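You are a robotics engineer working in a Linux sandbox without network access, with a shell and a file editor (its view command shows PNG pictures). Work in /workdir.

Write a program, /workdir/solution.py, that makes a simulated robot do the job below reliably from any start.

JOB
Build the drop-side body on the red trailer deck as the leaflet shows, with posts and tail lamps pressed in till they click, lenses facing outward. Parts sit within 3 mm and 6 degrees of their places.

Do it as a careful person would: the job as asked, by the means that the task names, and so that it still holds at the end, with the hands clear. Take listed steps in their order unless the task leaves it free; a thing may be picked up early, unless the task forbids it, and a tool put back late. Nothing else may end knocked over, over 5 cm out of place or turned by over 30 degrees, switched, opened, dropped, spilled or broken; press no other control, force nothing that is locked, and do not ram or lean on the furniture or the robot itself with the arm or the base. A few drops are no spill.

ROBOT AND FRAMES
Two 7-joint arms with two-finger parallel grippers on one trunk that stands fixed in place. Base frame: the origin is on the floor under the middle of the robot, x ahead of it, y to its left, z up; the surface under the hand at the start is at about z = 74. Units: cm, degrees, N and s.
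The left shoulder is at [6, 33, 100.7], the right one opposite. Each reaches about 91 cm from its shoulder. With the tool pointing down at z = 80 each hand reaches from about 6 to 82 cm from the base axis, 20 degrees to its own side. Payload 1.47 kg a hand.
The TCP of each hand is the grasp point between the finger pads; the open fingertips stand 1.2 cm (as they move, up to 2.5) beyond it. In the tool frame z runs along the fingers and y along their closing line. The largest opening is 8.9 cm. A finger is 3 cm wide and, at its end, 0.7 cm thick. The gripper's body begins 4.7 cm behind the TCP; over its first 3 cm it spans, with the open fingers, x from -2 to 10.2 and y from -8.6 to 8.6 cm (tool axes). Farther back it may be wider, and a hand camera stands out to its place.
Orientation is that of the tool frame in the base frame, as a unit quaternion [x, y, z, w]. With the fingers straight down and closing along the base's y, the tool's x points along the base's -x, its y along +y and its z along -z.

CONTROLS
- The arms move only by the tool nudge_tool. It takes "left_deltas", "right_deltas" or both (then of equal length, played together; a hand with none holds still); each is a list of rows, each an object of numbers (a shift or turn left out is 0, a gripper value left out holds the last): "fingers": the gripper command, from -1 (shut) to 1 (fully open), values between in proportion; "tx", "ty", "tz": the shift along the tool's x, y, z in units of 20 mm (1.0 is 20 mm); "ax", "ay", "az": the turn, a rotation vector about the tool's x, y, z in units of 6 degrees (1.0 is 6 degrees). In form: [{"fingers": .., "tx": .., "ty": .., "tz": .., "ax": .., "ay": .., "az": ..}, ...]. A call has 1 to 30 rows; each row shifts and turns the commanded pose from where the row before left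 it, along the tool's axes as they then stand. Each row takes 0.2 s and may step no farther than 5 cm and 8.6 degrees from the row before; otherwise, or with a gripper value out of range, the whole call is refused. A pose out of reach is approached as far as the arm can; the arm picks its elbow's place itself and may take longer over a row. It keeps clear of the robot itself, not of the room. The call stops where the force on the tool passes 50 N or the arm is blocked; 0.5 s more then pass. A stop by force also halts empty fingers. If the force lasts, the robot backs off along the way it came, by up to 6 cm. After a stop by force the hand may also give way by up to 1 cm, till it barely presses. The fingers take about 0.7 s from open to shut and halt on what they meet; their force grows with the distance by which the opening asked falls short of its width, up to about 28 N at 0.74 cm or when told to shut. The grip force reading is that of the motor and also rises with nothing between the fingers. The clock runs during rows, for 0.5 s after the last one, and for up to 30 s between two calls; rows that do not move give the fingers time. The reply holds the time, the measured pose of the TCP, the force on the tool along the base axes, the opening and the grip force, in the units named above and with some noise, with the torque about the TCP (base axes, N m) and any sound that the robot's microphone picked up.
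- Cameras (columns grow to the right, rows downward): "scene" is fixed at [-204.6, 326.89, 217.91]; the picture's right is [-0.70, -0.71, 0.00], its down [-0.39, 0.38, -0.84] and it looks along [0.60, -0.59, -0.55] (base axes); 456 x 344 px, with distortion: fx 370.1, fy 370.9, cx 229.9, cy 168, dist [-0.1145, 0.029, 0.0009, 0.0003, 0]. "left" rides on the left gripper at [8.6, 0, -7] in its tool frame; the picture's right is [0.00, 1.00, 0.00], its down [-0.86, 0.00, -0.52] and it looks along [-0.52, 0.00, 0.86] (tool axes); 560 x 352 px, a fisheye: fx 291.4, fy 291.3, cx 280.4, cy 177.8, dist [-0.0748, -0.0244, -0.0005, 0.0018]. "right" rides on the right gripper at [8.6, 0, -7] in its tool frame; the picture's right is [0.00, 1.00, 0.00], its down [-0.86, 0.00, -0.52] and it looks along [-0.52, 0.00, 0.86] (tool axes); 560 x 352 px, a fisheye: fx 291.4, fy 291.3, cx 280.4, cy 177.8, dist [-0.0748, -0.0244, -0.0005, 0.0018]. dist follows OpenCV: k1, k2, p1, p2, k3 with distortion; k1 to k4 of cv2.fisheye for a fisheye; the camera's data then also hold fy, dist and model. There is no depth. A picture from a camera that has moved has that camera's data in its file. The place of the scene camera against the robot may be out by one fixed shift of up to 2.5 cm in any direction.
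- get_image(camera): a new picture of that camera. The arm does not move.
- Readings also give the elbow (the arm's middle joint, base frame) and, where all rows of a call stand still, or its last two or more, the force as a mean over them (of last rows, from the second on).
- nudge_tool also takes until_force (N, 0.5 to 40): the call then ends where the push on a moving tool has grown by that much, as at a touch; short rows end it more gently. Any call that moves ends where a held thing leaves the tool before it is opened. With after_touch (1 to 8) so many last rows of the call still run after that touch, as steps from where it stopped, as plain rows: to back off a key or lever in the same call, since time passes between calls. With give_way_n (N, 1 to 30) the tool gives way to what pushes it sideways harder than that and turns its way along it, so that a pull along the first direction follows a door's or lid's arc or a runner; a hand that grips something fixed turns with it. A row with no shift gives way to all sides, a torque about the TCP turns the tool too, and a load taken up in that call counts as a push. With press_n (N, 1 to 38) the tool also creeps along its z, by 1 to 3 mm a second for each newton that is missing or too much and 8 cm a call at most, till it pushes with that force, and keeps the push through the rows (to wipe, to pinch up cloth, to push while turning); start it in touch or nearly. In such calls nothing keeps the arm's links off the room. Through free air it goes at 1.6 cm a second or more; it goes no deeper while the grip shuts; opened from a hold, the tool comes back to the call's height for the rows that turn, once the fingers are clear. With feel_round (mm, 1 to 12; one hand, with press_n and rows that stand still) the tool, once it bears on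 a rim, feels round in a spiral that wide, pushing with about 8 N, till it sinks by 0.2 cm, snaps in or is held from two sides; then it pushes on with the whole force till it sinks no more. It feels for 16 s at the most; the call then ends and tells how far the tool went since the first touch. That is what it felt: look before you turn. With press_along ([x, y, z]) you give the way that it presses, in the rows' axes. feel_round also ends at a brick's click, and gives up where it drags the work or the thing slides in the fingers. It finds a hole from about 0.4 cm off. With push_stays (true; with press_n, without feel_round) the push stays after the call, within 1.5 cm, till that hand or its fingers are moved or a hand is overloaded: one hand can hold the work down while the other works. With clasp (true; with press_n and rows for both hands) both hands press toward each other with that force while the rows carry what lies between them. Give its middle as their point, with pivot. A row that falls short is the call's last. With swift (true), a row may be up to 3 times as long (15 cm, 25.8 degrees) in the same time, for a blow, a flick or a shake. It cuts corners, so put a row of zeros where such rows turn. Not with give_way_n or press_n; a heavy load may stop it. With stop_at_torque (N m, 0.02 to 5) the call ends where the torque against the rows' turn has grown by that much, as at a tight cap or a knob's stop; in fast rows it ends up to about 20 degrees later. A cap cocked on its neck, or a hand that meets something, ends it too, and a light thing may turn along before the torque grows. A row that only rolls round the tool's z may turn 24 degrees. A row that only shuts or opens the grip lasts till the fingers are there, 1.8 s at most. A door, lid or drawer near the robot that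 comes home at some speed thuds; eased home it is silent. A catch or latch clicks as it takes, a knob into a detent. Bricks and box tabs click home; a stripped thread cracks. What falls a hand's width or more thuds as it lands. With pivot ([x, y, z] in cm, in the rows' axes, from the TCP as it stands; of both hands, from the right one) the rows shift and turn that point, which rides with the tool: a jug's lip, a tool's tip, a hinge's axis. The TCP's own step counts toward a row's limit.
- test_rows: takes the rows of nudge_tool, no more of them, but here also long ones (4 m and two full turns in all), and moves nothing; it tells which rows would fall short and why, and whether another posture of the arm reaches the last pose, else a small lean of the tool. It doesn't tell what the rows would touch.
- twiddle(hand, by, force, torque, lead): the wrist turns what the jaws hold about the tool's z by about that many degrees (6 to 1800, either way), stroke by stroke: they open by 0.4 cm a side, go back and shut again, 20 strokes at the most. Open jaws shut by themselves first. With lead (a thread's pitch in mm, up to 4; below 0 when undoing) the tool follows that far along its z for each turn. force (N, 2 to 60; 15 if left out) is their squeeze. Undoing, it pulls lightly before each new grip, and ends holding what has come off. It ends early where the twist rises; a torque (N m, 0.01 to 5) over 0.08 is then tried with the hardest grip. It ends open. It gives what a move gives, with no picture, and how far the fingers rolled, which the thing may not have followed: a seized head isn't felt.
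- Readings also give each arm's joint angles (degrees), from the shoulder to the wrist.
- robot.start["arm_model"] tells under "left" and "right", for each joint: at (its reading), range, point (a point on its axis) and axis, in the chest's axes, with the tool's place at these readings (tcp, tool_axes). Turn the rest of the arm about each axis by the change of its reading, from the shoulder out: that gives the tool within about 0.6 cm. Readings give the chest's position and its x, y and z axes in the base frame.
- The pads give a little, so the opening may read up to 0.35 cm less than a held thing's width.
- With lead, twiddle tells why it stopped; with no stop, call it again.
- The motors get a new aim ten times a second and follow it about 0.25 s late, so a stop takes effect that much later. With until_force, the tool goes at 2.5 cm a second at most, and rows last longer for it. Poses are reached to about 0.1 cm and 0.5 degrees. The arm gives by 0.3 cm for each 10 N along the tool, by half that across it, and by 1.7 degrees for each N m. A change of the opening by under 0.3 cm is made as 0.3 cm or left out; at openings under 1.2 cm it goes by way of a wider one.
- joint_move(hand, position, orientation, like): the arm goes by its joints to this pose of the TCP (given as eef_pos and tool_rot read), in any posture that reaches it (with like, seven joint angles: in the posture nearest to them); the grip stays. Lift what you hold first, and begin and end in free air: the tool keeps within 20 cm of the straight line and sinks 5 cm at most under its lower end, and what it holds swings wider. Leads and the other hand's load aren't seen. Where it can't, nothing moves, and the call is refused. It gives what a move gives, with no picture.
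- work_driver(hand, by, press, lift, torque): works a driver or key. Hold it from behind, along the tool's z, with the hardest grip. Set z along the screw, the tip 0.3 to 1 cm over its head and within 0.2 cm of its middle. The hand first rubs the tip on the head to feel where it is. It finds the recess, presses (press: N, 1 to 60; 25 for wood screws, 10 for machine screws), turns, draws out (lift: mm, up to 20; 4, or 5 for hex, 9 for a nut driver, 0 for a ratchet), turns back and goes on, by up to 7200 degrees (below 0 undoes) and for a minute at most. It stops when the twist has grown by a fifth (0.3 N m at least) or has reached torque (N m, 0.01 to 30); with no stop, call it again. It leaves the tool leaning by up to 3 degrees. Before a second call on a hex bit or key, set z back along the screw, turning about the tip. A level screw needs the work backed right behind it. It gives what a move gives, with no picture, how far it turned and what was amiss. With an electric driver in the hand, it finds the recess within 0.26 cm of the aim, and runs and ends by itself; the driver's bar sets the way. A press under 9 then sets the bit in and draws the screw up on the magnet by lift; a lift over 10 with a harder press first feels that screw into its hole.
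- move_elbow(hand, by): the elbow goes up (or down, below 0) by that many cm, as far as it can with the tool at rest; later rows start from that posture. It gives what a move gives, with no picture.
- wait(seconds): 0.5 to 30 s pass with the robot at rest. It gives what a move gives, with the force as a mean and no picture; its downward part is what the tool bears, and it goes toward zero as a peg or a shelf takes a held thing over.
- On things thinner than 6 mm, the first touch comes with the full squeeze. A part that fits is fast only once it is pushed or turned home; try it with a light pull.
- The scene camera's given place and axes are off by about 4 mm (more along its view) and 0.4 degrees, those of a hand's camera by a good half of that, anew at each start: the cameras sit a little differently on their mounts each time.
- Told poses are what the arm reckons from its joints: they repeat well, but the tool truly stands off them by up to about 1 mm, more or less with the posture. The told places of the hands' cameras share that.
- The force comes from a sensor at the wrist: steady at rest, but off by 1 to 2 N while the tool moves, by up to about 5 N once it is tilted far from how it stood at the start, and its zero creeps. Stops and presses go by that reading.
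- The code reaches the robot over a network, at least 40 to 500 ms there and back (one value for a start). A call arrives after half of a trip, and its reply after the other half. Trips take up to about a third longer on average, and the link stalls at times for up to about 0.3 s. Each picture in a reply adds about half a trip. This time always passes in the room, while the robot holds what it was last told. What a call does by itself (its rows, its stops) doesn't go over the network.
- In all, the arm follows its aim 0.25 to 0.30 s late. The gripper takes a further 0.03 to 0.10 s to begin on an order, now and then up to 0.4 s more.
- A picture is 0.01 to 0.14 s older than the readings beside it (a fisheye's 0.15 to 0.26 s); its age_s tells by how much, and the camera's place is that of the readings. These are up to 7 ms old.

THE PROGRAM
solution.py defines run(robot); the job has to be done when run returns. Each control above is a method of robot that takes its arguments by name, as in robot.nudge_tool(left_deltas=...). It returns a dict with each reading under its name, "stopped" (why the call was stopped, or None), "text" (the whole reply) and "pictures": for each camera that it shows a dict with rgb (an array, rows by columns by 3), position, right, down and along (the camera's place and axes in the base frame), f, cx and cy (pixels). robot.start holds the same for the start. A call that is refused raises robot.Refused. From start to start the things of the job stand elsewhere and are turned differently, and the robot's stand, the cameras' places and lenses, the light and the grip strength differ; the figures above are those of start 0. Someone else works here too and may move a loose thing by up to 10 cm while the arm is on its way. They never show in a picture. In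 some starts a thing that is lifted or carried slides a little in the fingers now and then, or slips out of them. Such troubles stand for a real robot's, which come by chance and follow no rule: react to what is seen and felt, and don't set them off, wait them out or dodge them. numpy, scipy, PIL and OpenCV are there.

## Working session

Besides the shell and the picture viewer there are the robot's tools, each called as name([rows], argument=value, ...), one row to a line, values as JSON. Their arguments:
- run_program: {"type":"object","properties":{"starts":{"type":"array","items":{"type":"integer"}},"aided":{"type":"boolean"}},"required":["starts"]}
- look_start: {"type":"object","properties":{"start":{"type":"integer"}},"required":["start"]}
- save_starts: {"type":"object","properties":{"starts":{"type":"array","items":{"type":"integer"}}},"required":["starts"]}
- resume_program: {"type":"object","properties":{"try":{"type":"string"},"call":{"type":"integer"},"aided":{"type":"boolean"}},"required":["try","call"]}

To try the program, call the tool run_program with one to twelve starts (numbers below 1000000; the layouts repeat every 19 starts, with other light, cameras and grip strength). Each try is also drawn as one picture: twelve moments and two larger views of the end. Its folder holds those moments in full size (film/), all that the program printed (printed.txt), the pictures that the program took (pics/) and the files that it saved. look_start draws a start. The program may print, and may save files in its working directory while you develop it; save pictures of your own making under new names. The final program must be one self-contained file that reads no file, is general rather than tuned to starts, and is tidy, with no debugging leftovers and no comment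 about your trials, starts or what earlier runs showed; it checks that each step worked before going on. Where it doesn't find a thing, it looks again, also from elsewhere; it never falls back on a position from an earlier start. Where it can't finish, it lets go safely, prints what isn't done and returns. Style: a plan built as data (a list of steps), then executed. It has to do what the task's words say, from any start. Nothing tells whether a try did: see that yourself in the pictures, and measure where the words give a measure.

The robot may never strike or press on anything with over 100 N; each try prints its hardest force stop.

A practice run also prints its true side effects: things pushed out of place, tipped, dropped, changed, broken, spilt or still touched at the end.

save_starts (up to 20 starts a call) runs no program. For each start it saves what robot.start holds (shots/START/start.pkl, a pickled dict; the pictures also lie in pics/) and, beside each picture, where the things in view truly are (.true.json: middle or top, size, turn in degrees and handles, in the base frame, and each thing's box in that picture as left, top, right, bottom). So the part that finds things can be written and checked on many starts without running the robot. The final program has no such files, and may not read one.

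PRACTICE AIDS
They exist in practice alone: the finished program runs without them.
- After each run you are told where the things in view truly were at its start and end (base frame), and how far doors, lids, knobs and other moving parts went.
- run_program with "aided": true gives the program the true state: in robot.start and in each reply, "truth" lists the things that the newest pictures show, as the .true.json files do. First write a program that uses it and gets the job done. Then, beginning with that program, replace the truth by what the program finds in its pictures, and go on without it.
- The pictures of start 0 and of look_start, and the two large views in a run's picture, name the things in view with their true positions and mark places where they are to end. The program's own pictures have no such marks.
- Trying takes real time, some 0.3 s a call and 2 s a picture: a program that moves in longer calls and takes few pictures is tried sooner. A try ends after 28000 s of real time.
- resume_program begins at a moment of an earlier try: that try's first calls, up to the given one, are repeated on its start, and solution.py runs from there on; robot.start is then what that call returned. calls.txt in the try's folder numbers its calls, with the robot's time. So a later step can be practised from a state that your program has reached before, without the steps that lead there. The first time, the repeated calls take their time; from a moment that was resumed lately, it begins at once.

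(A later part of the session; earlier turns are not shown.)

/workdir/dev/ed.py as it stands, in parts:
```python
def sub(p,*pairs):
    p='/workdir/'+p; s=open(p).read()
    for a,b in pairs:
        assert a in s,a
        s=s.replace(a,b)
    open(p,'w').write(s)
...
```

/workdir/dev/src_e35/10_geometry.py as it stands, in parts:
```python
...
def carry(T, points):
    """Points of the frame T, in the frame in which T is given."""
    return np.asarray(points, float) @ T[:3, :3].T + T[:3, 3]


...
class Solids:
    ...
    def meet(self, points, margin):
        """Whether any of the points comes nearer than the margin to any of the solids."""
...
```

```bash
cd /workdir && diff -r dev/src_e35 src
```

```text
diff -r dev/src_e35/35_search.py src/35_search.py
133a134,146
> def tipped_poses(colour_map, shape, T, count=4, swarm=4000):
>     """The most promising poses of a shape that has tipped out of the pose T about one of its lowest points."""
>     chance, points = np.random.default_rng(0), carry(T, shape.face_points)
>     feet = chance.choice(points[points[:, 2] < points[:, 2].min() + 0.1], swarm)
>     turns = Rotation.from_rotvec(chance.normal(0, 0.25, (swarm, 3))).as_matrix()
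>     probes = chance.choice(len(points), 60)
>     places = (points[probes] - feet[:, None]) @ np.swapaxes(turns, 1, 2) + feet[:, None]
>     worth = sum(view.agreement(shape.face_colours[probes], view.pixels(places)[0]).mean(axis=1)
>                 for view in best_views(colour_map.views, points.mean(axis=0), 4))
>     tips = (pose(feet[i], turns[i]) @ pose(-feet[i]) for i in np.argsort(-np.atleast_1d(worth))[:200])
>     return list(itertools.islice((tip @ T for tip in tips if not colour_map.known.meet(carry(tip, points), -0.5)), count))
> 
> 
211a225,229
>     def is_borne(fit):
>         """Whether it sinks into nothing, and touches more than the steep face of the leaflet."""
>         gaps = colour_map.known.gaps(carry(fit.T, shape.body.points))
>         return gaps.min() > -0.5 and gaps[colour_map.known.colours != WHITE].min() < 0.5
> 
213,214c231
<         resting = (fit for fit in fits if abs(colour_map.known.gaps(carry(fit.T, shape.body.points)).min()) < 0.5)
<         return sorted(resting, key=lambda fit: -fit.merit)
---
>         return sorted(filter(is_borne, fits), key=lambda fit: -fit.merit)
237,238c254,258
< def search(colour_map, shape, rests, colours, tries=8, tumbled=False):
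<     """Fits of a shape, best first.  rests lists how it may lie, with the yaw after which that looks the same."""
---
> def search(colour_map, shape, rests, colours, tries=8, tumbled=False, socket=None):
>     """Fits of a shape, best first.  rests lists how it may lie, with the yaw after which that looks the same.
> 
>     If it may have tumbled, it may also lean in any way, or have tipped out of its pose in a socket.
>     """
246a267
>         hints += [] if socket is None else tipped_poses(colour_map, shape, socket)
diff -r dev/src_e35/50_bench.py src/50_bench.py
13a14
>     strayed: bool = False    # whether it has ever been lost
33c34
<         self.seat, self.lost = None, True
---
>         self.seat, self.lost, self.strayed = None, True, True
47a49,52
>     @property
>     def loads(self):
>         return [arm.load for arm in self.arms if arm.load is not None]
> 
78c83
<         standing = [thing for thing in self.others([arm.load for arm in self.arms]) if thing.kind is not LEAFLET]
---
>         standing = [thing for thing in self.others(self.loads) if thing.kind is not LEAFLET]
diff -r dev/src_e35/65_scout.py src/65_scout.py
162c162,163
<             return search(ColourMap(views, known, area), shape, rests, kind.colours, tumbled=kind.entry > 0)
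---
>             colour_map = ColourMap(views, known, area)
>             return search(colour_map, shape, rests, kind.colours, tumbled=kind.entry > 0, socket=socket)
165c166
<         known = bench.scenery(without=bench.family(thing) + [arm.load for arm in bench.arms])
---
>         known = bench.scenery(without=bench.family(thing) + bench.loads)
167a169
>         socket = thing.socket and thing.socket[0].T @ thing.socket[1]
169,170c171
<             holder, local = thing.socket
<             fit = verify(shape, holder.T @ local, (0.3, 0.3, 0.3, 2, 2, 3), views, known, (5, 3, 2))
---
>             fit = verify(shape, socket, (0.3, 0.3, 0.3, 2, 2, 3), views, known, (5, 3, 2))
173c174
<                 return thing.put(fit.T, holder)
---
>                 return thing.put(fit.T, thing.socket[0])
diff -r dev/src_e35/70_builder.py src/70_builder.py
20d19
<         self.mishap = False         # whether a thing has strayed since the trailer was last looked over
219,220c218
<         bench, seats = self.bench, self.open_seats(step)
<         held = [arm.load for arm in bench.arms if arm.load is not None]
---
>         bench, seats, held = self.bench, self.open_seats(step), self.bench.loads
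231a230,238
>     def recover(self):
>         """Finds what is lost, and whatever that has knocked off the trailer."""
>         while any(thing.lost for thing in self.bench.things):
>             for thing in self.bench.things:
>                 if thing.lost:
>                     self.scout.find_again(thing)
>             if not self.bench.loads:
>                 self.scout.inspect()
> 
236,239c243
<                 for thing in self.bench.things:
<                     if thing.lost:
<                         self.mishap = True
<                         self.scout.find_again(thing)
---
>                 self.recover()
246,247c250,253
<     def fit_part(self, step, shunned):
<         """Fits one more part of the step."""
---
>     def fit_part(self, steps, shunned):
>         """Fits one more part, and returns it: the one in hand, else one for the first of the steps that wants one."""
>         step = next(step for step in steps
>                     if self.open_seats(step) and all(part.kind is step.kind for part in self.bench.loads))
254a261
>         return part
270a278
>         steps = PLAN[:PLAN.index(step) + 1]
272,273c280
<             unfinished = [due for due in PLAN[:PLAN.index(step) + 1] if self.open_seats(due)]
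<             if not unfinished:
---
>             if not any(map(self.open_seats, steps)):
275,277c282,283
<             self.persist(partial(self.fit_part, unfinished[0], []))
<             if self.mishap or step is PLAN[-1]:
<                 self.mishap = False
---
>             part = self.persist(partial(self.fit_part, steps, []))
>             if part.strayed or step is PLAN[-1]:
```

```bash
cd /workdir && cat src/70_builder.py && sed -n 125,150p src/35_search.py
```

```text
# ---------------------------------------------------------------- building

CLICK_FORCES = (26, 34)
STUCK_FORCE = 9  # less than it takes to lift a corner of the deck
ATTEMPTS = 12


class Builder:
    """Carries out the moves of the parts, and checks each."""

    def __init__(self, robot):
        left, right = arms = [Arm(robot, hand) for hand in HANDS]
        left.partner, right.partner = right, left
        self.bench = Bench(arms)
        self.pilot = Pilot(self.bench)
        self.scout = Scout(self.bench, self.pilot)
        self.dragged = np.zeros(3)  # how far the comb has been pulled from its place

    # ---- holding and letting go

    def grasp(self, thing, move):
        """Brings the open hand to its grip and shuts it."""
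        arm, grip = move.arm, move.grip
        if arm.partner.load is None:
            self.pilot.park(arm.partner)
        if abs(arm.opening - grip.opening) > 0.2:
            arm.set_fingers(grip.opening)
        self.pilot.travel(arm, hover(thing.T @ grip.tool))
        self.scout.confirm_part(arm.look(), thing)
        tool = thing.T @ grip.tool
        arrived = arm.slide(threshold(tool), tool, pace=1.0, until_force=7) or distance(arm.T, tool) < 0.25
        if arrived:
            arm.set_fingers(0)
        if not (arrived and grip.closes_at(arm.opening)):
            self.withdraw(arm, grip.opening)
            raise Trouble("the fingers missed the %s" % thing.kind.name)

    @staticmethod
    def withdraw(arm, opening):
        """Opens the fingers so far and backs the hand away."""
        arm.load = arm.grip = None
        arm.set_fingers(opening)
        arm.slide(threshold(arm.aim), hover(arm.aim), pace=1.5)

    @staticmethod
    def lift(arm, height):
        """Raises the hand with its load; False if that is stuck."""
        return arm.slide(moved(arm.aim, height * UP), pace=1.0, until_force=STUCK_FORCE)

    def release(self, arm, parent):
        arm.load.put(arm.load.T, parent)
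        self.withdraw(arm, arm.grip.opening)

    @staticmethod
    def adopt(move):
        """Of the symmetric ways to describe how the part is held, takes the one that this move has."""
        arm, part = move.arm, move.arm.load
        part.local, arm.grip = part.kind.twin_near(part.local, inverse(move.grip.tool)), move.grip

    # ---- the moves

    def take(self, part, move):
        """Takes the part from where it lies or from the other hand."""
        arm, giver = move.arm, part.parent
        if part.kind is POLE and giver not in (move.arm.partner, self.bench.deck):
            self.scout.misfit(self.scout.side_view(arm, part), part)
        self.grasp(part, move)
        part.socket, part.seat = (giver, part.local) if isinstance(giver, Thing) else None, None
        off = six_of(inverse(arm.T) @ part.T @ move.grip.tool) * (1, 0, 1, 0, 1, 0)
        part.put(arm.T @ twist(off) @ inverse(move.grip.tool), arm)
        arm.load, arm.grip, arm.took_at = part, move.grip, arm.T
        if isinstance(giver, Arm):
            self.withdraw(giver, giver.grip.opening)
            self.pilot.park(giver)
        elif not self.lift(arm, part.kind.entry + 1.8 if giver is self.bench.deck else 3.0):
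            self.release(arm, giver)
            raise Trouble("the %s is stuck" % part.kind.name)

    def offer(self, part, move):
        """Holds the part out to the other hand."""
        arm = part.parent
        self.pilot.park(arm.partner)
        self.pilot.travel(arm, move.place @ move.grip.tool)
        self.scout.confirm_load(arm.look(), arm)

    def rest(self, part, move):
        """Lays the part down gently."""
        arm = move.arm
        self.adopt(move)
        self.pilot.park(arm.partner)
        self.pilot.travel(arm, moved(move.place @ inverse(part.local), 2.5 * UP))
        self.scout.confirm_load(arm.look(), arm)
        goal = move.place @ inverse(part.local)
        arm.slide(moved(goal, 1.5 * UP), moved(goal, -0.5 * UP), pace=0.25, until_force=2.5)
        self.release(arm, None)
        part.put(moved(move.place, -0.04 * UP), None)

    def drag(self, holder, move):
        """Slides a holder over the table."""
        arm, by = move.arm, move.place[:3, 3] - holder.T[:3, 3]
        self.grasp(holder, move)
        start, body = arm.aim, self.bench.shape_of(holder).body.at(holder.T)
        leaning = [thing for thing in self.bench.things if thing.kind.entry and thing.parent is None
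                   and thing.kind.shape.body.at(thing.T).touches(body, 0.6)]
        arm.slide(moved(start, drag_corner(by)), moved(start, by), pace=0.5, until_force=12)
        gone = (arm.T - start)[:3, 3] * (1, 1, 0)
        holder.put(moved(holder.T, gone), None)
        self.dragged += gone
        self.withdraw(arm, move.grip.opening)
        for part in leaning:
            part.lose()
        if leaning:
            raise Trouble("the %s had to be pulled from under a part" % holder.kind.name)
        if np.linalg.norm(gone) < 0.5 * np.linalg.norm(by):
            raise Trouble("the %s does not budge" % holder.kind.name)

    def sweep(self, part, move):
        """Pulls the part along with the shut fingers pressed on it; it then has to be looked for."""
        arm, tool = move.arm, part.T @ move.grip.tool
        self.pilot.park(arm.partner)
        arm.set_fingers(0)
        self.pilot.travel(arm, hover(tool))
        if not arm.slide(threshold(tool), moved(tool, 0.5 * UP), moved(tool, -1.5 * UP), pace=0.4, until_force=2.5):
            arm.slide(moved(arm.aim, (move.place - part.T)[:3, 3]), pace=0.3, press_n=4, press_along=arm.downward)
        arm.slide(moved(arm.aim, 3 * UP), hover(moved(arm.aim, 2 * UP)), pace=1.5)
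        part.put(move.place, None)
        part.lose()
        raise Trouble("the %s had to be pulled into the open" % part.kind.name)

    def seat(self, part, move):
        """Lines the part up with its seat by the camera, lowers it in, presses it home if it clicks, and lets go."""
        arm, deck, entry = move.arm, self.bench.deck, part.kind.entry
        self.adopt(move)
        self.pilot.park(arm.partner)
        for attempt in range(3):
            self.pilot.travel(arm, moved(deck.T @ move.seat @ inverse(part.local), (entry + 1.8) * UP))
            view = arm.look()
            self.scout.confirm(view, deck, (deck.T @ move.seat)[:3, 3])
            loosely_known = part.kind is POLE or (part.kind.is_long and part.socket is None)
            self.scout.confirm_load(view, arm, in_doubt=attempt > 0 or loosely_known)
            goal, part.socket = deck.T @ move.seat @ inverse(part.local), (deck, move.seat)
            sag = max(0.0, (goal - deck.T @ move.seat @ move.grip.tool)[2, 3]) if part.kind.clicks else 0.0
            if self.insert(arm, goal, part.kind, sag) or not self.lift(arm, goal[2, 3] + entry + 1.8 - arm.aim[2, 3]):
                break
        else:
            raise Trouble("the %s does not go in" % part.kind.name)
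        if part.kind.clicks:
            self.press(arm, CLICK_FORCES)
        self.release(arm, deck)
        part.local = move.seat
        if part.kind.clicks and not arm.clicked:
            self.scout.misfit(arm.look(), part)
            self.press_from_above(arm, part)
            part.local = move.seat
        self.check_seat(part, move)

    @staticmethod
    def insert(arm, goal, kind, sag):
        """Lowers the part into its socket, feeling for it if it lands on the rim; True if it got low enough.

        The part seems to have sunk in the fingers by sag; that counts only once the socket has been felt.
        """
        def height():
            return arm.T[2, 3] - goal[2, 3]

        enough = min(0.9, 0.6 * kind.entry + 0.1 * kind.clicks)
        arm.slide(moved(goal, (kind.entry + 1.3) * UP), pace=1.0)
        arm.clicked, landed = False, np.inf
        while landed - height() > 0.3:
            arm.slide(moved(arm.aim, (goal[2, 3] - 0.6 - arm.aim[2, 3]) * UP), pace=0.3, until_force=5)
            landed = height()
            if landed + sag > enough:
                arm.slide(still=4, press_n=8, feel_round=4, press_along=arm.downward)
            if np.linalg.norm((arm.T - goal)[:2, 3]) > (1.0 if kind.clicks else 0.55):
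                break
            if height() + (0 if "sank" in str(arm.stopped) else sag) <= enough:
                return True
        return False

    @staticmethod
    def press(arm, forces):
        """Pushes down, harder each time, till a click is heard, and eases off after each push."""
        for force in forces:
            bottom = moved(arm.aim, -4.0 * UP)
            if not arm.clicked and arm.slide(bottom, pace=0.15, until_force=force):
                arm.aim = bottom
                arm.slide(moved(bottom, (arm.T - bottom)[2, 3] * UP), pace=0.5)

    def press_from_above(self, arm, part):
        """Pushes a part home with the shut fingers."""
        top = carry(part.T, part.kind.shape.face_points)[:, 2].max()
        tool = moved(arm.aim, np.r_[part.T[:2, 3], top + 1.5] - carry(arm.aim, (0, 0, fingertip(0))))
        arm.set_fingers(0)
        self.pilot.travel(arm, tool)
        arm.slide(moved(tool, -2.0 * UP), pace=0.3, until_force=5)
        self.press(arm, CLICK_FORCES)
        arm.slide(tool, hover(tool), pace=1.5)

    def check_seat(self, part, move):
        """Counts the part as fitted if it has clicked, or if the camera shows it in its place."""
        arm = move.arm
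        if not (part.kind.clicks and arm.clicked):
            view = self.scout.side_view(arm, part) if part.kind is POLE else arm.look()
            if np.divide(self.scout.misfit(view, part), part.kind.slack).max() > 1 + 0.15 * part.refits:
                part.refits += 1
                raise Trouble("the %s does not sit right" % part.kind.name)
        part.local = part.seat = move.seat

    # ---- working through the plan

    def open_seats(self, step):
        return [seat for seat in step.seats if not any(thing.seat is seat for thing in self.bench.things)]

    def next_moves(self, step, shunned):
        """The part of this step that is to be moved next, and its moves."""
        bench, seats, held = self.bench, self.open_seats(step), self.bench.loads
        parts = held or sorted((thing for thing in bench.things if thing.kind is step.kind and thing.seat is None),
                               key=lambda part: part.T[0, 3])
        loose = [part for part in parts if part.parent is None]
        plans = itertools.chain(((part, plan_moves(bench, part, seats, shunned)) for part in parts),
                                ((part, plan_set_down(bench, part.parent)) for part in held),
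                                ((part, plan_clearing(bench, part) or plan_sweep(bench, part)) for part in loose))
        for part, moves in plans:
            if moves:
                return part, moves
        raise Impasse("no hand can bring a %s to its place" % step.kind.name)

    def recover(self):
        """Finds what is lost, and whatever that has knocked off the trailer."""
        while any(thing.lost for thing in self.bench.things):
            for thing in self.bench.things:
                if thing.lost:
                    self.scout.find_again(thing)
            if not self.bench.loads:
                self.scout.inspect()

    def persist(self, work, attempts=ATTEMPTS):
        """Does a piece of work, beginning anew after each trouble."""
        for _ in range(attempts):
            try:
                self.recover()
                return work()
            except Trouble as trouble:
                reason = str(trouble)
                print("Trying again:", reason)
        raise Impasse(reason)

    def fit_part(self, steps, shunned):
        """Fits one more part, and returns it: the one in hand, else one for the first of the steps that wants one."""
        step = next(step for step in steps
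                    if self.open_seats(step) and all(part.kind is step.kind for part in self.bench.loads))
        wanting = len(self.open_seats(step))
        while len(self.open_seats(step)) >= wanting:
            part, moves = self.next_moves(step, shunned)
            for move in moves:
                shunned.append(move.grip)
                getattr(self, move.act)(self.bench.comb if move.act == "drag" else part, move)
                shunned.pop()
        return part

    def return_comb(self):
        """Pushes the comb back to about where it stood."""
        def left_over(by):
            return np.linalg.norm(self.dragged + by)

        shifts = [np.array([x, y, 0.0]) for x in range(15) for y in range(-14, 15)]
        while left_over(0) > 2.5:
            helpful = sorted((by for by in shifts if left_over(by) < left_over(0) - 1), key=left_over)
            move = next(drags(self.bench, self.bench.comb, helpful), None)
            if move is None:
                return
            self.drag(self.bench.comb, move)

    def carry_out(self, step):
        """Fits the parts of a step.  After a mishap and at the end, it also puts back what has come loose."""
        steps = PLAN[:PLAN.index(step) + 1]
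        for _ in range(len(step.seats) + ATTEMPTS):
            if not any(map(self.open_seats, steps)):
                break
            part = self.persist(partial(self.fit_part, steps, []))
            if part.strayed or step is PLAN[-1]:
                self.persist(self.scout.inspect)
        else:
            raise Impasse("parts keep coming loose")
        if not any(thing.parent is self.bench.comb for thing in self.bench.things):
            with suppress(Impasse):
                self.persist(self.return_comb, 3)

    def stand_back(self):
        """Lays down whatever a hand still holds, and takes both hands away."""
        for arm in self.bench.arms:
            if_possible = suppress(Trouble, arm.robot.Refused)
            with if_possible:
                for move in plan_set_down(self.bench, arm) if arm.load is not None else []:
                    self.rest(arm.load, move)
            with if_possible:
                if arm.load is not None:
                    arm.slide(moved(arm.aim, (TABLE_Z - arm.aim[2, 3]) * UP), pace=0.5, until_force=3)
                    self.release(arm, None)
            with if_possible:
                self.pilot.park(arm)


def run(robot):
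    builder = Builder(robot)
    try:
        builder.scout.survey(robot.start["pictures"])
        for step in PLAN:
            builder.carry_out(step)
    except Exception as reason:  # whatever ends the work, the hands still let go safely
        print("Stopped: %s." % reason)
    builder.stand_back()
    for step in PLAN:
        if builder.open_seats(step):
            print("Not done: %d x %s." % (len(builder.open_seats(step)), step.kind.name))
    chosen = []
    for i in np.argsort(-scores)[:300]:
        T = pose(places[i], turns[i]) @ pose(-shape.centre)
        apart = (shape.solids.at(other).gaps(carry(T, shape.face_points[inner])).min(axis=0).mean() for other in chosen)
        if len(chosen) < count and all(gap > 0.2 for gap in apart):
            chosen.append(T)
    return chosen


def tipped_poses(colour_map, shape, T, count=4, swarm=4000):
    """The most promising poses of a shape that has tipped out of the pose T about one of its lowest points."""
    chance, points = np.random.default_rng(0), carry(T, shape.face_points)
    feet = chance.choice(points[points[:, 2] < points[:, 2].min() + 0.1], swarm)
    turns = Rotation.from_rotvec(chance.normal(0, 0.25, (swarm, 3))).as_matrix()
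    probes = chance.choice(len(points), 60)
    places = (points[probes] - feet[:, None]) @ np.swapaxes(turns, 1, 2) + feet[:, None]
    worth = sum(view.agreement(shape.face_colours[probes], view.pixels(places)[0]).mean(axis=1)
                for view in best_views(colour_map.views, points.mean(axis=0), 4))
    tips = (pose(feet[i], turns[i]) @ pose(-feet[i]) for i in np.argsort(-np.atleast_1d(worth))[:200])
    return list(itertools.islice((tip @ T for tip in tips if not colour_map.known.meet(carry(tip, points), -0.5)), count))


def colour_agreement(shape, T, sights):
    """How well the faces of a shape show their colours, and how many cm2 of them are in sight."""
    total = area = 0.0
    for view, others in sights:
```

```bash
cd /workdir && cat dev/trace.py; cat dev/ed.py; cat dev/lg.sh
```

```text
import pickle, time, traceback, os
np.set_printoptions(precision=2,suppress=True,linewidth=190)
LOG=open('log.txt','w',buffering=1); T0=time.time(); COUNT={'call':0,'pic':0}; CTX={}
def log(*a): print(*a,file=LOG)
def f2(v): return '['+' '.join('%.2f'%x for x in v)+']'
def wrap(cls,name,before=None,after=None):
    raw=cls.__dict__[name] if isinstance(cls,type) else globals()[name]; old=raw.__func__ if isinstance(raw,staticmethod) else raw
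    def new(*a,**k):
        c=before(*a,**k) if before else None
        r=old(*a,**k)
        if after: after(r,c,*a,**k)
        return r
    if isinstance(cls,type): setattr(cls,name,staticmethod(new) if isinstance(raw,staticmethod) else new)
    else: globals()[name]=new
def _call(self,control,**arguments):
    COUNT['call']+=1
    try: reply=control(**arguments)
    except self.robot.Refused as e: log('   REFUSED',self.hand,str(e)[:200]); raise
    CTX['reply']=reply
    try: _oldcall(self,lambda **k:reply)
    except Trouble: state(self,'DROP',self.T); raise
_oldcall=Arm._call; Arm._call=_call
def brief(t): return (t or '').replace('the force on the tool changed by as much as was asked; the commanded pose now lies on the row\'s line, as far along as the tool got','UF').replace(' hand)',')').replace('the commanded pose','cp')[:230]
def state(a,tag,goal):
    r=CTX.get('reply',{}); log('   #%d t%.0f'%(COUNT['call'],r.get('clock',0)),a.hand[0],tag,f2(a.T[:3,3]),'e',f2(a.T[:3,3]-goal[:3,3]),'%.1f'%angle_between(a.T,goal),'F',np.round(np.array(r.get(a.hand+'_wrist_force',[0,0,0])),0),'w%.2f'%a.opening,brief(a.stopped),r.get('heard') or '')
wrap(Arm,'slide',lambda a,*t,**k:a.aim,lambda r,c,a,*t,**k:state(a,'slide'+''.join(' %s%s'%(n[0],v) for n,v in k.items() if n in('until_force','press_n')),t[-1] if t else c))
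wrap(Arm,'swing',None,lambda r,c,a,t,*x:state(a,'swing' if r else 'SWINGFAIL',t))
wrap(Arm,'set_fingers',None,lambda r,c,a,o:state(a,'fing%.1f'%o,a.aim))
def _look(r,c,a):
    COUNT['call']+=1; COUNT['pic']+=1; r.name='%03d'%COUNT['pic']; d=dict(r.__dict__); d['image']=r.image.astype(np.float16); b=CTX.get('bench')
    if b: d['things']=[(t.kind.name,t.T,type(t.parent).__name__) for t in b.things if not t.lost]; d['truth']=CTX.get('truth'); d['grip']=a.grip and a.grip.tool; d['partner']=(a.partner.T,a.partner.opening)
    pickle.dump(d,open('v_%s.pkl'%r.name,'wb')); log('   #%d look'%COUNT['call'],a.hand[0],r.name)
wrap(Arm,'look',None,_look)
class Spy:
    def __init__(s,r): s.r=r
    def __getattr__(s,k): return getattr(s.r,k)
    def get_image(s,**k):
        r=s.r.get_image(**k); CTX['truth']=r.get('truth'); return r
wrap(Scout,'refit',None,lambda f,c,s,view,thing,freedom,pivot,*a,**k:None if k or len(a)>1 else log('  fit',thing.kind.name,f2(six_of(inverse(thing.T@pivot)@f.T@pivot)),'%.2f %.0f'%(f.support,f.amount)))
wrap(None,'search',None,lambda f,c,cm,shape,rests,colours,*a,**k:log('  search',' '.join('%.2f'%x.merit for x in f[:3]),np.round(carry(f[0].T,shape.centre),1)) if f and not a else None)
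wrap(Scout,'refit_load',lambda s,v,a,*x:a.load.T@a.grip.tool,lambda r,c,s,v,a,*x:log('  fit load',f2(six_of(inverse(c)@a.load.T@a.grip.tool)),'0.00 0'))
_sos=Scout.sightings_on_seat
def _sos2(s,part,views):
    for v,f in _sos(s,part,views):
        log('  inspect',part.kind.name,'%.2f %.0f'%(f.support,f.amount),f2(six_of(inverse(part.T)@f.T))); yield v,f
Scout.sightings_on_seat=_sos2
wrap(Scout,'inspect',lambda s:log('INSPECT'))
wrap(Builder,'lift',None,lambda r,c,*a:r or log('  STUCK'))
wrap(Scout,'misfit',None,lambda r,c,*a:log('  misfit %.2f %.1f'%r))
wrap(Scout,'find_again',lambda s,t:log('  FIND AGAIN',t.kind.name))
def _snap(tag):
    b=CTX['bench']; idx={id(t):i for i,t in enumerate(b.things)}
    pickle.dump(dict(things=[(t.kind.name,t.local,t.parent.hand if isinstance(t.parent,Arm) else idx.get(id(t.parent)),None if t.seat is None else [(i,j) for i,st in enumerate(PLAN) for j,s in enumerate(st.seats) if s is t.seat][0]) for t in b.things],clutter=b.clutter,voxels=CTX['builder'].scout.clutter.__dict__,
        arms=[(a.mount,a.aim,a.balance,None if a.grip is None else a.load.kind.grips.index(a.grip),a.told_mount) for a in b.arms],start=CTX['start'],dragged=CTX['builder'].dragged,extra=[(t.lost,t.socket and (idx[id(t.socket[0])],t.socket[1])) for t in b.things]),open('s_%04d.pkl'%COUNT['call'],'wb'))
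for _n in('take','offer','rest','drag','sweep','seat'):
    wrap(Builder,_n,(lambda n:lambda s,p,m:log('%s %s %s lean %.0f at %s real %.0f'%(n.upper(),p.kind.name,m.arm.hand,np.degrees(np.arccos(np.clip(-(m.place@m.grip.tool)[2,2],-1,1))),f2(m.place[:3,3]),time.time()-T0)))(_n))
wrap(Builder,'next_moves',lambda s,*a:(_snap(''),log('== resume at',COUNT['call'])))
wrap(Scout,'find_again',lambda s,*a:(_snap(''),log('== resume at',COUNT['call'])))
wrap(Builder,'insert',None,lambda r,c,arm,goal,*a:log('  inserted',r,f2(arm.T[:3,3]-goal[:3,3])))
_oldinit=Trouble.__init__
def _tinit(self,*a): log('  TROUBLE',*a); _oldinit(self,*a)
Trouble.__init__=_tinit
def _init(r,c,s,robot):
    CTX['bench']=s.bench; CTX['builder']=s
wrap(Builder,'__init__',None,_init)
KINDS={k.name:k for k in (DECK,COMB,POST_BLOCK,BOW_RACK,POLE_REST,LEAFLET,TOOLBOX,LAMP,EXTINGUISHER,LAMP_BLOCK,POST,BOW,POLE,SIDE_PANEL,TAILGATE,HEADBOARD)}
_run=run
def _loud(f):
    def g(*a,**k):
        try: return f(*a,**k)
        except (Trouble,Impasse): raise
        except Exception: log(traceback.format_exc()); print(traceback.format_exc()[-600:]); raise
    return g
Builder.carry_out=_loud(Builder.carry_out)
def run(robot):
    if 'arm_model' in robot.start and robot.start['clock']<0.01:
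        CTX['start']={k:({h:{q:(x[::64,::64] if q=='rgb' else x) for q,x in p.items()} for h,p in v.items()} if k=='pictures' else v) for k,v in robot.start.items()}
    else:
        d=pickle.load(open(open('/workdir/dev/resume.txt').read().strip(),'rb')); CTX['start']=d['start']; now=robot.start; real=robot
        class Rb:
            start=d['start']
            def __getattr__(s,k): return getattr(real,k)
        robot=Rb()
        def restore(self,views):
            b=self.bench; b.clutter=d['clutter']; self.clutter=Clutter.__new__(Clutter); self.clutter.__dict__.update(d['voxels']); b.things=[Thing(KINDS[n],l) for n,l,_,_ in d['things']]; b.deck=b.things[0]; CTX['builder'].dragged=d['dragged']
            for t,(_,_,p,seat) in zip(b.things,d['things']):
                t.parent=None if p is None else b.arms[HANDS.index(p)] if isinstance(p,str) else b.things[p]; t.seat=None if seat is None else PLAN[seat[0]].seats[seat[1]]
                if isinstance(p,str): t.parent.load=t
            for t,(lost,so) in zip(b.things,d['extra']): t.lost=lost; t.socket=so and (b.things[so[0]],so[1])
            for a,(m,aim,bal,g,tm) in zip(b.arms,d['arms']):
                a.read(now); a.mount,a.aim,a.balance,a.told_mount=m,aim,bal,tm; a.grip=None if g is None else a.load.kind.grips[g]
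            COUNT['call']=int(open('/workdir/dev/resume.txt').read().strip()[-8:-4])
        Scout.survey=restore
    try: _run(Spy(robot))
    except Exception: log(traceback.format_exc()); print(traceback.format_exc()[-600:])
    import resource; log('END real %.0f cpu %.0f mem %d'%(time.time()-T0,time.process_time(),resource.getrusage(resource.RUSAGE_SELF).ru_maxrss/1024))

if os.path.exists('/workdir/dev/drop.txt'):
    import random
    DROP=eval(open('/workdir/dev/drop.txt').read()); RND=random.Random()
    def _let_fall(arm,why):
        log('FORCED DROP',arm.load.kind.name,why,f2(arm.load.centre)); arm.load.fallen=getattr(arm.load,'fallen',0)+1
        arm._play([{'fingers':float(min(1,2*(arm.opening+1.0)/WIDE_OPEN-1))},{'tz':0.}]); part=arm.load; arm.load=arm.grip=None; part.lose(); raise Trouble('forced drop')
    _swing=Arm.swing
    def swing(arm,target,q,*x):
        part=arm.load
        if part is not None and not getattr(part,'fallen',0) and RND.random()<DROP.get(part.kind.name,0):
            s=RND.random()*1.15-.15; h=arm.joints+s*(q-arm.joints)
            if s>0: _swing(arm,arm.kinematics.forward(h[None])[0][0],h)
            _let_fall(arm,'swing %.2f'%s)
        return _swing(arm,target,q,*x)
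    Arm.swing=swing
    _take=Builder.take
    def take(s,part,move):
        _take(s,part,move)
        if not getattr(part,'fallen',0) and part.socket and RND.random()<DROP.get(part.kind.name,0)*.3: _let_fall(move.arm,'lift')
    Builder.take=take
    _carry=Builder.carry_out
    def carry_out(s,step):
        while True:
            try: return _carry(s,step)
            except Impasse as e:
                log('GIVE UP',e); s.stand_back()
                loose=[t for t in s.bench.things if t.kind is step.kind and t.seat is None]; t=max(loose,key=lambda t:(t.lost,t.parent is None))
                if t.lost: t.put(shift(0,300,0),None)
                t.seat=s.open_seats(step)[0]
                for o in s.bench.things: o.lost=False
    Builder.carry_out=carry_out
def _found(r,c,s,t):
    s.pilot; tr=[x for x in CTX.get('truth') or [] if t.kind.name.split()[-1] in x['name']]
    x=min(tr,key=lambda x:np.linalg.norm(x['centre']-t.centre)) if tr else None
    log('  FOUND',f2(t.centre),'up',f2(t.T[2,:3]),type(t.parent).__name__,'truth',x and (f2(x['centre']-t.centre),x['tilt']))
wrap(Scout,'find_again',None,_found)
if os.path.exists('/workdir/dev/limit.txt'):
    LEFT=[int(open('/workdir/dev/limit.txt').read())]
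    def _count(r,c,*a):
        LEFT[0]-=1
        if LEFT[0]<=0: raise Impasse('dev limit')
    wrap(Builder,'fit_part',None,_count)
def _tru(t):
    tr=[x for x in CTX.get('truth') or [] if t.kind.name.split()[-1] in x['name']]
    x=min(tr,key=lambda x:np.linalg.norm(x['centre']-t.centre)) if tr else None
    return '' if x is None else 'truth-belief %s'%f2((x['centre']-t.centre)@t.T[:3,:3])
wrap(Scout,'confirm_from_side',lambda s,a:(a.load,a.load.T,a.load.centre),lambda r,c,s,a:log('  SIDE',f2((c[0].centre-c[2])@c[1][:3,:3]),'%.1f'%angle_between(c[1],c[0].T),_tru(c[0])))

if os.path.exists('/workdir/dev/knock.txt'):
    import random
    KNOCK=eval(open('/workdir/dev/knock.txt').read())
    def _knock(r,c,s,steps,sh):
        step=r
        for after,name in list(KNOCK):
            if step.kind.name==after:
                KNOCK.remove((after,name)); b=s.bench; part=[t for t in b.things if t.kind.name==name and t.seat is not None][0]; seat=part.seat
                log('KNOCK',name); part.seat=None; ms=plan_moves(b,part,[seat])
                if not ms: part.seat=seat; log('  cannot'); continue
                arm=ms[0].arm; s.take(part,ms[0]); spot=Router(b,part,[]).free_spots; spot=[p for p in spot if p[2]<75] or spot; rnd=random.Random()
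                goal=moved(arm.aim,spot[0]+(rnd.uniform(-2,2),rnd.uniform(-2,2),part.kind.shape.radius*.5+5)-part.centre)
                with suppress(Trouble): s.pilot.travel(arm,goal)
                arm.load=arm.grip=None; arm.set_fingers(arm.opening+1.5); arm.slide(moved(arm.aim,8*UP))
                part.put(b.deck.T@seat,b.deck); part.local=part.seat=seat; part.socket=(b.deck,seat); r.strayed=True
    wrap(Builder,'fit_part',None,_knock)
def sub(p,*pairs):
    p='/workdir/'+p; s=open(p).read()
    for a,b in pairs:
        assert a in s,a
        s=s.replace(a,b)
    open(p,'w').write(s)
def between_marks(p,a,b,new):
    p='/workdir/'+p; s=open(p).read(); i=s.index(a); j=s.index(b,i) if b else len(s)
    open(p,'w').write(s[:i]+new+s[j:])
#!/bin/bash
# lg.sh run from to : log without plain travel lines
sed -n "${2:-1},${3:-99999}p" /workdir/runs/$1*/log.txt | grep -v -E "^   #[0-9]+ t[0-9]+ [lr] (swing|slide|slide u7) \[[^]]*\] e \[[^]]*\] [0-9.]+ F \[[^]]*\] w[0-9.]+ *$" | grep -v -E "resume at|fing[1-9]" | sed -E 's/; cp is now the measured one//; s/stopped in row [0-9]+ \((left|right)\)://; s/ t[0-9]+ / /; s/  +/ /g'
```

```bash
cd /workdir/dev && cp -r ../src src_e36 && python - <<'E'
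from ed import sub
sub('src/35_search.py',("""    return list(itertools.islice((tip @ T for tip in tips if not colour_map.known.meet(carry(tip, points), -0.5)), count))
""","""    possible = (tip @ T for tip in tips if not colour_map.known.meet(carry(tip, points), -0.5))
    return list(itertools.islice(possible, count))
"""))
E
cd .. && ./build.sh dev/trace.py && awk 'length>120{print FILENAME": "FNR": "length}' src/*.py; ls runs/039_start87/s_04*.pkl; echo /workdir/runs/039_start87/s_0440.pkl > dev/resume.txt; dev/lg.sh 039_start87 | grep -n -E "TAKE|SEAT|TROUBLE|FIND|FOUND|INSPECT" | tail -50
```

```text
2813 solution.py
runs/039_start87/s_0400.pkl
runs/039_start87/s_0417.pkl
runs/039_start87/s_0432.pkl
runs/039_start87/s_0440.pkl
runs/039_start87/s_0454.pkl
209:SEAT post right lean 15 at [66.61 -0.02 78.52] real 881
216:TAKE post right lean 30 at [74.06 -44.15 76.08] real 921
222:SEAT post right lean 30 at [63.77 15.64 78.49] real 937
229:TAKE side panel left lean 0 at [70.19 37.47 74.80] real 966
235:SEAT side panel left lean 0 at [49.38 5.08 78.52] real 985
245:TAKE side panel left lean 0 at [73.29 36.33 74.77] real 1011
251:SEAT side panel left lean 0 at [65.30 7.79 78.48] real 1026
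261:TAKE side panel left lean 15 at [76.31 35.29 74.72] real 1052
267:SEAT side panel left lean 15 at [52.29 -10.73 78.49] real 1068
278:TAKE side panel left lean 30 at [79.51 34.08 74.68] real 1105
284:SEAT side panel left lean 30 at [68.09 -8.02 78.50] real 1121
300:TAKE tailgate left lean 30 at [80.53 32.98 74.65] real 1195
306:SEAT tailgate left lean 30 at [61.59 -17.32 78.50] real 1212
321:TAKE headboard left lean 15 at [77.87 31.91 74.62] real 1264
327:SEAT headboard left lean 15 at [56.11 14.23 78.45] real 1280
343:TAKE roof bow right lean 0 at [45.85 -35.27 75.00] real 1361
349:SEAT roof bow right lean 0 at [58.82 -1.51 83.66] real 1375
359:TAKE roof bow right lean 0 at [49.79 -35.62 74.97] real 1396
365:SEAT roof bow right lean 0 at [61.48 -17.20 83.71] real 1408
375:TAKE roof bow right lean 0 at [53.77 -36.18 74.96] real 1430
381:SEAT roof bow right lean 0 at [55.83 14.29 83.65] real 1440
382: TROUBLE the roof bow slipped out of the fingers
384: FIND AGAIN roof bow
392: FOUND [59.57 -13.00 81.76] up [0.32 0.95 -0.02] NoneType truth None
393:TAKE roof bow left lean 1 at [60.42 -16.91 81.83] real 1490
406:TAKE roof bow right lean 42 at [42.86 4.32 86.03] real 1526
411:SEAT roof bow right lean 0 at [55.83 14.29 83.65] real 1540
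427:INSPECT
498: FIND AGAIN roof bow
506: FOUND [67.68 10.54 80.18] up [-0.29 -0.32 0.90] NoneType truth None
507: FIND AGAIN roof bow
515: FOUND [58.73 -1.90 87.95] up [0.00 -0.11 0.99] NoneType truth None
516:TAKE roof bow right lean 7 at [58.65 -1.45 83.98] real 1704
521:SEAT roof bow right lean 0 at [58.82 -1.52 83.69] real 1716
535:INSPECT
566:TAKE roof bow left lean 22 at [66.05 9.94 76.58] real 1753
571:SEAT roof bow left lean 30 at [61.65 -17.28 83.71] real 1765
575: TROUBLE there is no clear way for the right hand
586:TAKE ridge pole left lean 20 at [75.14 -4.83 77.40] real 1796
596:SEAT ridge pole left lean 0 at [58.80 -1.58 91.08] real 1811
610:INSPECT
665: FIND AGAIN roof bow
681: FOUND [92.68 17.50 85.90] up [-0.62 0.70 -0.36] NoneType truth None
685: TROUBLE the roof bow had to be pulled into the open
686: FIND AGAIN roof bow
709: FOUND [91.40 3.98 89.71] up [0.79 0.28 -0.54] NoneType truth None
710:TAKE roof bow right lean 87 at [94.08 1.94 91.87] real 2119
713: TROUBLE the roof bow was not where it had been
714: FIND AGAIN roof bow
747: FOUND [90.94 9.42 79.26] up [0.56 -0.82 0.13] NoneType truth None
```

run_program(starts=[87,95,96,97,98,99])

```text
start 87: the program ran to its end; ended at 1442 s after 540 calls; force stops 0; side effects: none; picture: runs/040_start87/film.png
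truly, at the start (base frame, cm): trailer deck middle [58.7, -1.0, 76.3], turned -80.0 degrees; side panel middle [70.1, 37.6, 77.1], turned -110.0 degrees; side panel middle [73.2, 36.4, 77.1], turned -110.0 degrees; side panel middle [76.3, 35.3, 77.1], turned -110.0 degrees; side panel middle [79.4, 34.1, 77.1], turned -110.0 degrees; striped tailgate middle [82.5, 33.0, 77.1], turned -110.0 degrees; headboard middle [85.6, 31.9, 78.2], turned -110.0 degrees; roof bow middle [45.9, -35.2, 79.0], turned -97.0 degrees; roof bow middle [49.9, -35.7, 79.0], turned -97.0 degrees; roof bow middle [53.8, -36.1, 79.0], turned -97.0 degrees; ridge pole middle [75.3, -4.8, 77.4], turned -88.0 degrees; model toolbox middle [55.1, 48.7, 75.5], turned 128.0 degrees; model fire extinguisher middle [33.7, 22.6, 76.1], turned -175.0 degrees; body post middle [68.3, -35.3, 78.5], turned -83.0 degrees; body post middle [73.1, -34.7, 78.5], turned -83.0 degrees; body post middle [68.9, -40.0, 78.5], turned -83.0 degrees
truly, at the end (base frame, cm): trailer deck middle [58.6, -1.0, 76.3], turned -80.0 degrees; side panel middle [49.5, 5.1, 80.9], turned 100.0 degrees; side panel middle [65.3, 7.8, 80.9], turned 100.0 degrees; side panel middle [52.2, -10.8, 80.9], turned -80.0 degrees; side panel middle [68.0, -8.0, 80.9], turned 100.0 degrees; striped tailgate middle [61.5, -17.2, 80.9], turned -170.0 degrees; headboard middle [56.1, 14.3, 82.0], turned -170.0 degrees; roof bow middle [58.7, -1.4, 87.8], turned 10.0 degrees; roof bow middle [61.4, -17.3, 87.8], turned -170.0 degrees; roof bow middle [56.0, 14.3, 87.8], turned -170.0 degrees; ridge pole middle [58.7, -1.4, 91.2], turned -81.0 degrees; model toolbox middle [53.0, 17.8, 79.3], turned 100.0 degrees; model fire extinguisher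 middle [59.8, 19.0, 79.9], turned 105.0 degrees; body post middle [48.1, 12.9, 81.1], turned -80.0 degrees; body post middle [69.3, -15.9, 81.1], turned -80.0 degrees; body post middle [50.8, -2.8, 81.1], turned -80.0 degrees
Trying again: the toolbox had to be pulled into the open
Trying again: the side panel slipped out of the fingers
Trying again: the side panel had to be pulled into the open

start 95: the program ran to its end; ended at 1072 s after 429 calls; force stops 0; side effects: none; picture: runs/040_start95/film.png
truly, at the start (base frame, cm): trailer deck middle [62.3, -5.4, 76.3], turned -91.0 degrees; side panel middle [65.9, 35.2, 77.1], turned -117.0 degrees; side panel middle [68.8, 33.7, 77.1], turned -117.0 degrees; side panel middle [71.8, 32.2, 77.1], turned -117.0 degrees; side panel middle [74.7, 30.7, 77.1], turned -117.0 degrees; striped tailgate middle [77.6, 29.1, 77.1], turned -117.0 degrees; headboard middle [80.5, 27.6, 78.2], turned -117.0 degrees; roof bow middle [43.6, -37.4, 79.0], turned -127.0 degrees; roof bow middle [46.9, -39.7, 79.0], turned -127.0 degrees; roof bow middle [50.1, -42.1, 79.0], turned -127.0 degrees; ridge pole middle [75.6, -11.0, 77.4], turned -88.0 degrees; model toolbox middle [48.6, 38.8, 75.5], turned -99.0 degrees; model fire extinguisher middle [35.7, 36.0, 76.1], turned -87.0 degrees; body post middle [69.2, -39.7, 78.5], turned -98.0 degrees; body post middle [74.0, -40.4, 78.5], turned -98.0 degrees; body post middle [68.5, -44.4, 78.5], turned -98.0 degrees
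truly, at the end (base frame, cm): trailer deck middle [62.3, -5.4, 76.3], turned -90.0 degrees; side panel middle [54.3, 2.2, 80.9], turned -90.0 degrees; side panel middle [54.2, -13.9, 80.9], turned -90.0 degrees; side panel middle [70.3, 2.1, 80.9], turned 90.0 degrees; side panel middle [70.2, -14.0, 80.9], turned 90.0 degrees; striped tailgate middle [62.2, -21.9, 80.9], turned 179.0 degrees; headboard middle [62.3, 10.1, 82.0], turned 179.0 degrees; roof bow middle [62.3, -5.9, 87.8], turned 0.0 degrees; roof bow middle [62.2, -21.8, 87.8], turned 180.0 degrees; roof bow middle [62.4, 10.2, 87.8], turned 180.0 degrees; ridge pole middle [62.3, -5.9, 91.2], turned -90.0 degrees; model toolbox middle [59.9, 14.1, 79.3], turned -90.0 degrees; model fire extinguisher middle [66.9, 14.1, 79.9], turned 62.0 degrees; body post middle [54.2, -21.8, 81.1], turned 180.0 degrees; body post middle [70.4, 10.1, 81.1], turned 0.0 degrees; body post middle [54.3, -5.8, 81.1], turned 180.0 degrees

start 96: the program ran to its end; ended at 1003 s after 456 calls; force stops 0; side effects: none; picture: runs/040_start96/film.png
truly, at the start (base frame, cm): trailer deck middle [59.1, -11.0, 76.3], turned -90.0 degrees; side panel middle [61.2, 22.8, 77.1], turned -90.0 degrees; side panel middle [64.5, 22.8, 77.1], turned -90.0 degrees; side panel middle [67.8, 22.8, 77.1], turned -90.0 degrees; side panel middle [71.1, 22.8, 77.1], turned -90.0 degrees; striped tailgate middle [74.4, 22.8, 77.1], turned -90.0 degrees; headboard middle [77.7, 22.8, 78.2], turned -90.0 degrees; roof bow middle [45.7, -48.7, 79.0], turned -83.0 degrees; roof bow middle [49.7, -48.2, 79.0], turned -83.0 degrees; roof bow middle [53.7, -47.8, 79.0], turned -83.0 degrees; ridge pole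 middle [76.1, -16.1, 77.4], turned -99.0 degrees; model toolbox middle [34.5, 5.1, 75.5], turned 94.0 degrees; model fire extinguisher middle [74.3, 6.8, 76.1], turned 143.0 degrees; body post middle [68.8, -43.4, 78.5], turned -106.0 degrees; body post middle [73.4, -44.7, 78.5], turned -106.0 degrees; body post middle [67.5, -48.0, 78.5], turned -106.0 degrees
truly, at the end (base frame, cm): trailer deck middle [59.1, -11.0, 76.3], turned -90.0 degrees; side panel middle [51.1, -3.5, 80.9], turned -90.0 degrees; side panel middle [51.2, -19.6, 80.9], turned -90.0 degrees; side panel middle [67.2, -3.4, 80.9], turned 90.0 degrees; side panel middle [67.1, -19.6, 80.9], turned -90.0 degrees; striped tailgate middle [59.3, -27.5, 80.9], turned 0.0 degrees; headboard middle [59.1, 4.4, 82.0], turned 0.0 degrees; roof bow middle [59.0, 4.5, 87.8], turned 0.0 degrees; roof bow middle [59.1, -11.5, 87.8], turned 0.0 degrees; roof bow middle [59.2, -27.6, 87.8], turned -180.0 degrees; ridge pole middle [59.1, -11.5, 91.2], turned 90.0 degrees; model toolbox middle [56.5, 8.4, 79.3], turned -90.0 degrees; model fire extinguisher middle [63.6, 8.5, 79.9], turned -6.0 degrees; body post middle [67.1, -11.5, 81.1], turned 90.0 degrees; body post middle [67.1, 4.5, 81.1], turned -180.0 degrees; body post middle [51.1, -11.6, 81.1], turned 90.0 degrees
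Trying again: the pole rest was not where it had been

start 97: the program ran to its end; ended at 952 s after 421 calls; force stops 0; side effects: none; picture: runs/040_start97/film.png
truly, at the start (base frame, cm): trailer deck middle [48.4, -2.0, 76.3], turned 153.0 degrees; side panel middle [64.3, 37.7, 77.1], turned -95.0 degrees; side panel middle [67.5, 37.5, 77.1], turned -95.0 degrees; side panel middle [70.8, 37.2, 77.1], turned -95.0 degrees; side panel middle [74.1, 36.9, 77.1], turned -95.0 degrees; striped tailgate middle [77.4, 36.7, 77.1], turned -95.0 degrees; headboard middle [80.7, 36.4, 78.2], turned -95.0 degrees; roof bow middle [39.6, -34.2, 79.0], turned -94.0 degrees; roof bow middle [43.6, -34.4, 79.0], turned -94.0 degrees; roof bow middle [47.6, -34.7, 79.0], turned -94.0 degrees; ridge pole middle [77.3, -2.0, 77.4], turned -93.0 degrees; model toolbox middle [46.5, 33.9, 75.5], turned 178.0 degrees; model fire extinguisher middle [62.7, 20.1, 76.1], turned 91.0 degrees; body post middle [73.5, -33.5, 78.5], turned -117.0 degrees; body post middle [77.8, -35.7, 78.5], turned -117.0 degrees; body post middle [71.3, -37.8, 78.5], turned -117.0 degrees
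truly, at the end (base frame, cm): trailer deck middle [48.4, -2.0, 76.3], turned 153.0 degrees; side panel middle [58.7, 1.6, 80.9], turned 153.0 degrees; side panel middle [51.4, -12.5, 80.9], turned 153.0 degrees; side panel middle [44.5, 9.0, 80.9], turned 153.0 degrees; side panel middle [37.1, -5.2, 80.9], turned 153.0 degrees; striped tailgate middle [33.7, 5.5, 80.9], turned -118.0 degrees; headboard middle [62.1, -9.1, 82.0], turned 63.0 degrees; roof bow middle [62.2, -9.2, 87.8], turned 63.0 degrees; roof bow middle [47.9, -1.8, 87.8], turned 63.0 degrees; roof bow middle [33.7, 5.6, 87.8], turned 63.0 degrees; ridge pole middle [47.8, -1.8, 91.2], turned 152.0 degrees; model toolbox middle [66.9, -8.7, 79.3], turned 152.0 degrees; model fire extinguisher middle [63.6, -14.9, 79.9], turned 3.0 degrees; body post middle [44.3, -8.9, 81.1], turned 152.0 degrees; body post middle [30.0, -1.6, 81.1], turned -117.0 degrees; body post middle [58.5, -16.2, 81.1], turned 153.0 degrees

start 98: the program ran to its end; ended at 888 s after 410 calls; force stops 0; side effects: none; picture: runs/040_start98/film.png
truly, at the start (base frame, cm): trailer deck middle [44.8, -4.8, 76.3], turned 88.0 degrees; side panel middle [59.8, 20.6, 77.1], turned -91.0 degrees; side panel middle [63.1, 20.5, 77.1], turned -91.0 degrees; side panel middle [66.4, 20.4, 77.1], turned -91.0 degrees; side panel middle [69.7, 20.4, 77.1], turned -91.0 degrees; striped tailgate middle [73.0, 20.3, 77.1], turned -91.0 degrees; headboard middle [76.3, 20.2, 78.2], turned -91.0 degrees; roof bow middle [48.6, -45.3, 79.0], turned -69.0 degrees; roof bow middle [52.3, -43.8, 79.0], turned -69.0 degrees; roof bow middle [56.0, -42.3, 79.0], turned -69.0 degrees; ridge pole middle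 [74.5, -10.6, 77.4], turned -94.0 degrees; model toolbox middle [53.8, 32.2, 75.5], turned -103.0 degrees; model fire extinguisher middle [67.1, 37.3, 76.1], turned -157.0 degrees; body post middle [74.6, -34.6, 78.5], turned -119.0 degrees; body post middle [78.8, -37.0, 78.5], turned -119.0 degrees; body post middle [72.2, -38.9, 78.5], turned -119.0 degrees
truly, at the end (base frame, cm): trailer deck middle [44.7, -4.8, 76.3], turned 88.0 degrees; side panel middle [52.4, -12.7, 80.9], turned -92.0 degrees; side panel middle [53.1, 3.3, 80.9], turned -92.0 degrees; side panel middle [37.1, 4.0, 80.9], turned -93.0 degrees; side panel middle [36.5, -12.0, 80.9], turned 88.0 degrees; striped tailgate middle [45.4, 11.6, 80.9], turned 177.0 degrees; headboard middle [44.1, -20.3, 82.0], turned -2.0 degrees; roof bow middle [44.8, -4.4, 87.8], turned 178.0 degrees; roof bow middle [45.4, 11.7, 87.8], turned -2.0 degrees; roof bow middle [44.1, -20.4, 87.8], turned 178.0 degrees; ridge pole middle [44.8, -4.3, 91.2], turned -92.0 degrees; model toolbox middle [46.5, -24.5, 79.3], turned -92.0 degrees; model fire extinguisher middle [39.4, -24.1, 79.9], turned 21.0 degrees; body post middle [53.4, 11.3, 81.1], turned -2.0 degrees; body post middle [37.5, 12.0, 81.1], turned -93.0 degrees; body post middle [52.8, -4.7, 81.1], turned -3.0 degrees

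start 99: the program ran to its end; ended at 922 s after 442 calls; force stops 0; side effects: none; picture: runs/040_start99/film.png
truly, at the start (base frame, cm): trailer deck middle [62.8, -0.1, 76.3], turned -91.0 degrees; side panel middle [69.2, 38.6, 77.1], turned -117.0 degrees; side panel middle [72.1, 37.0, 77.1], turned -117.0 degrees; side panel middle [75.0, 35.5, 77.1], turned -117.0 degrees; side panel middle [78.0, 34.0, 77.1], turned -117.0 degrees; striped tailgate middle [80.9, 32.5, 77.1], turned -117.0 degrees; headboard middle [83.8, 31.0, 78.2], turned -117.0 degrees; roof bow middle [46.4, -34.2, 79.0], turned -96.0 degrees; roof bow middle [50.4, -34.6, 79.0], turned -96.0 degrees; roof bow middle [54.3, -35.0, 79.0], turned -96.0 degrees; ridge pole middle [77.7, -6.9, 77.4], turned -91.0 degrees; model toolbox middle [47.9, 22.5, 75.5], turned 21.0 degrees; model fire extinguisher middle [67.2, 48.1, 76.1], turned 35.0 degrees; body post middle [70.6, -33.8, 78.5], turned -84.0 degrees; body post middle [75.3, -33.3, 78.5], turned -84.0 degrees; body post middle [71.1, -38.6, 78.5], turned -84.0 degrees
truly, at the end (base frame, cm): trailer deck middle [62.7, -0.1, 76.3], turned -91.0 degrees; side panel middle [54.8, 7.6, 80.9], turned -91.0 degrees; side panel middle [54.6, -8.5, 80.9], turned -91.0 degrees; side panel middle [70.9, 7.3, 80.9], turned 89.0 degrees; side panel middle [70.6, -8.7, 80.9], turned 89.0 degrees; striped tailgate middle [62.4, -16.6, 80.9], turned 179.0 degrees; headboard middle [62.9, 15.3, 82.0], turned 179.0 degrees; roof bow middle [62.7, -0.6, 87.8], turned -1.0 degrees; roof bow middle [62.5, -16.6, 87.8], turned 179.0 degrees; roof bow middle [62.9, 15.4, 87.8], turned -1.0 degrees; ridge pole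 middle [62.8, -0.7, 91.2], turned -91.0 degrees; model toolbox middle [60.6, 19.5, 79.3], turned -91.0 degrees; model fire extinguisher middle [67.5, 19.4, 79.9], turned -116.0 degrees; body post middle [54.7, -0.5, 81.1], turned 89.0 degrees; body post middle [55.0, 15.5, 81.1], turned -1.0 degrees; body post middle [54.4, -16.5, 81.1], turned 89.0 degrees
Trying again: the fingers missed the tail lamp
Trying again: the tail lamp was not where it had been
```

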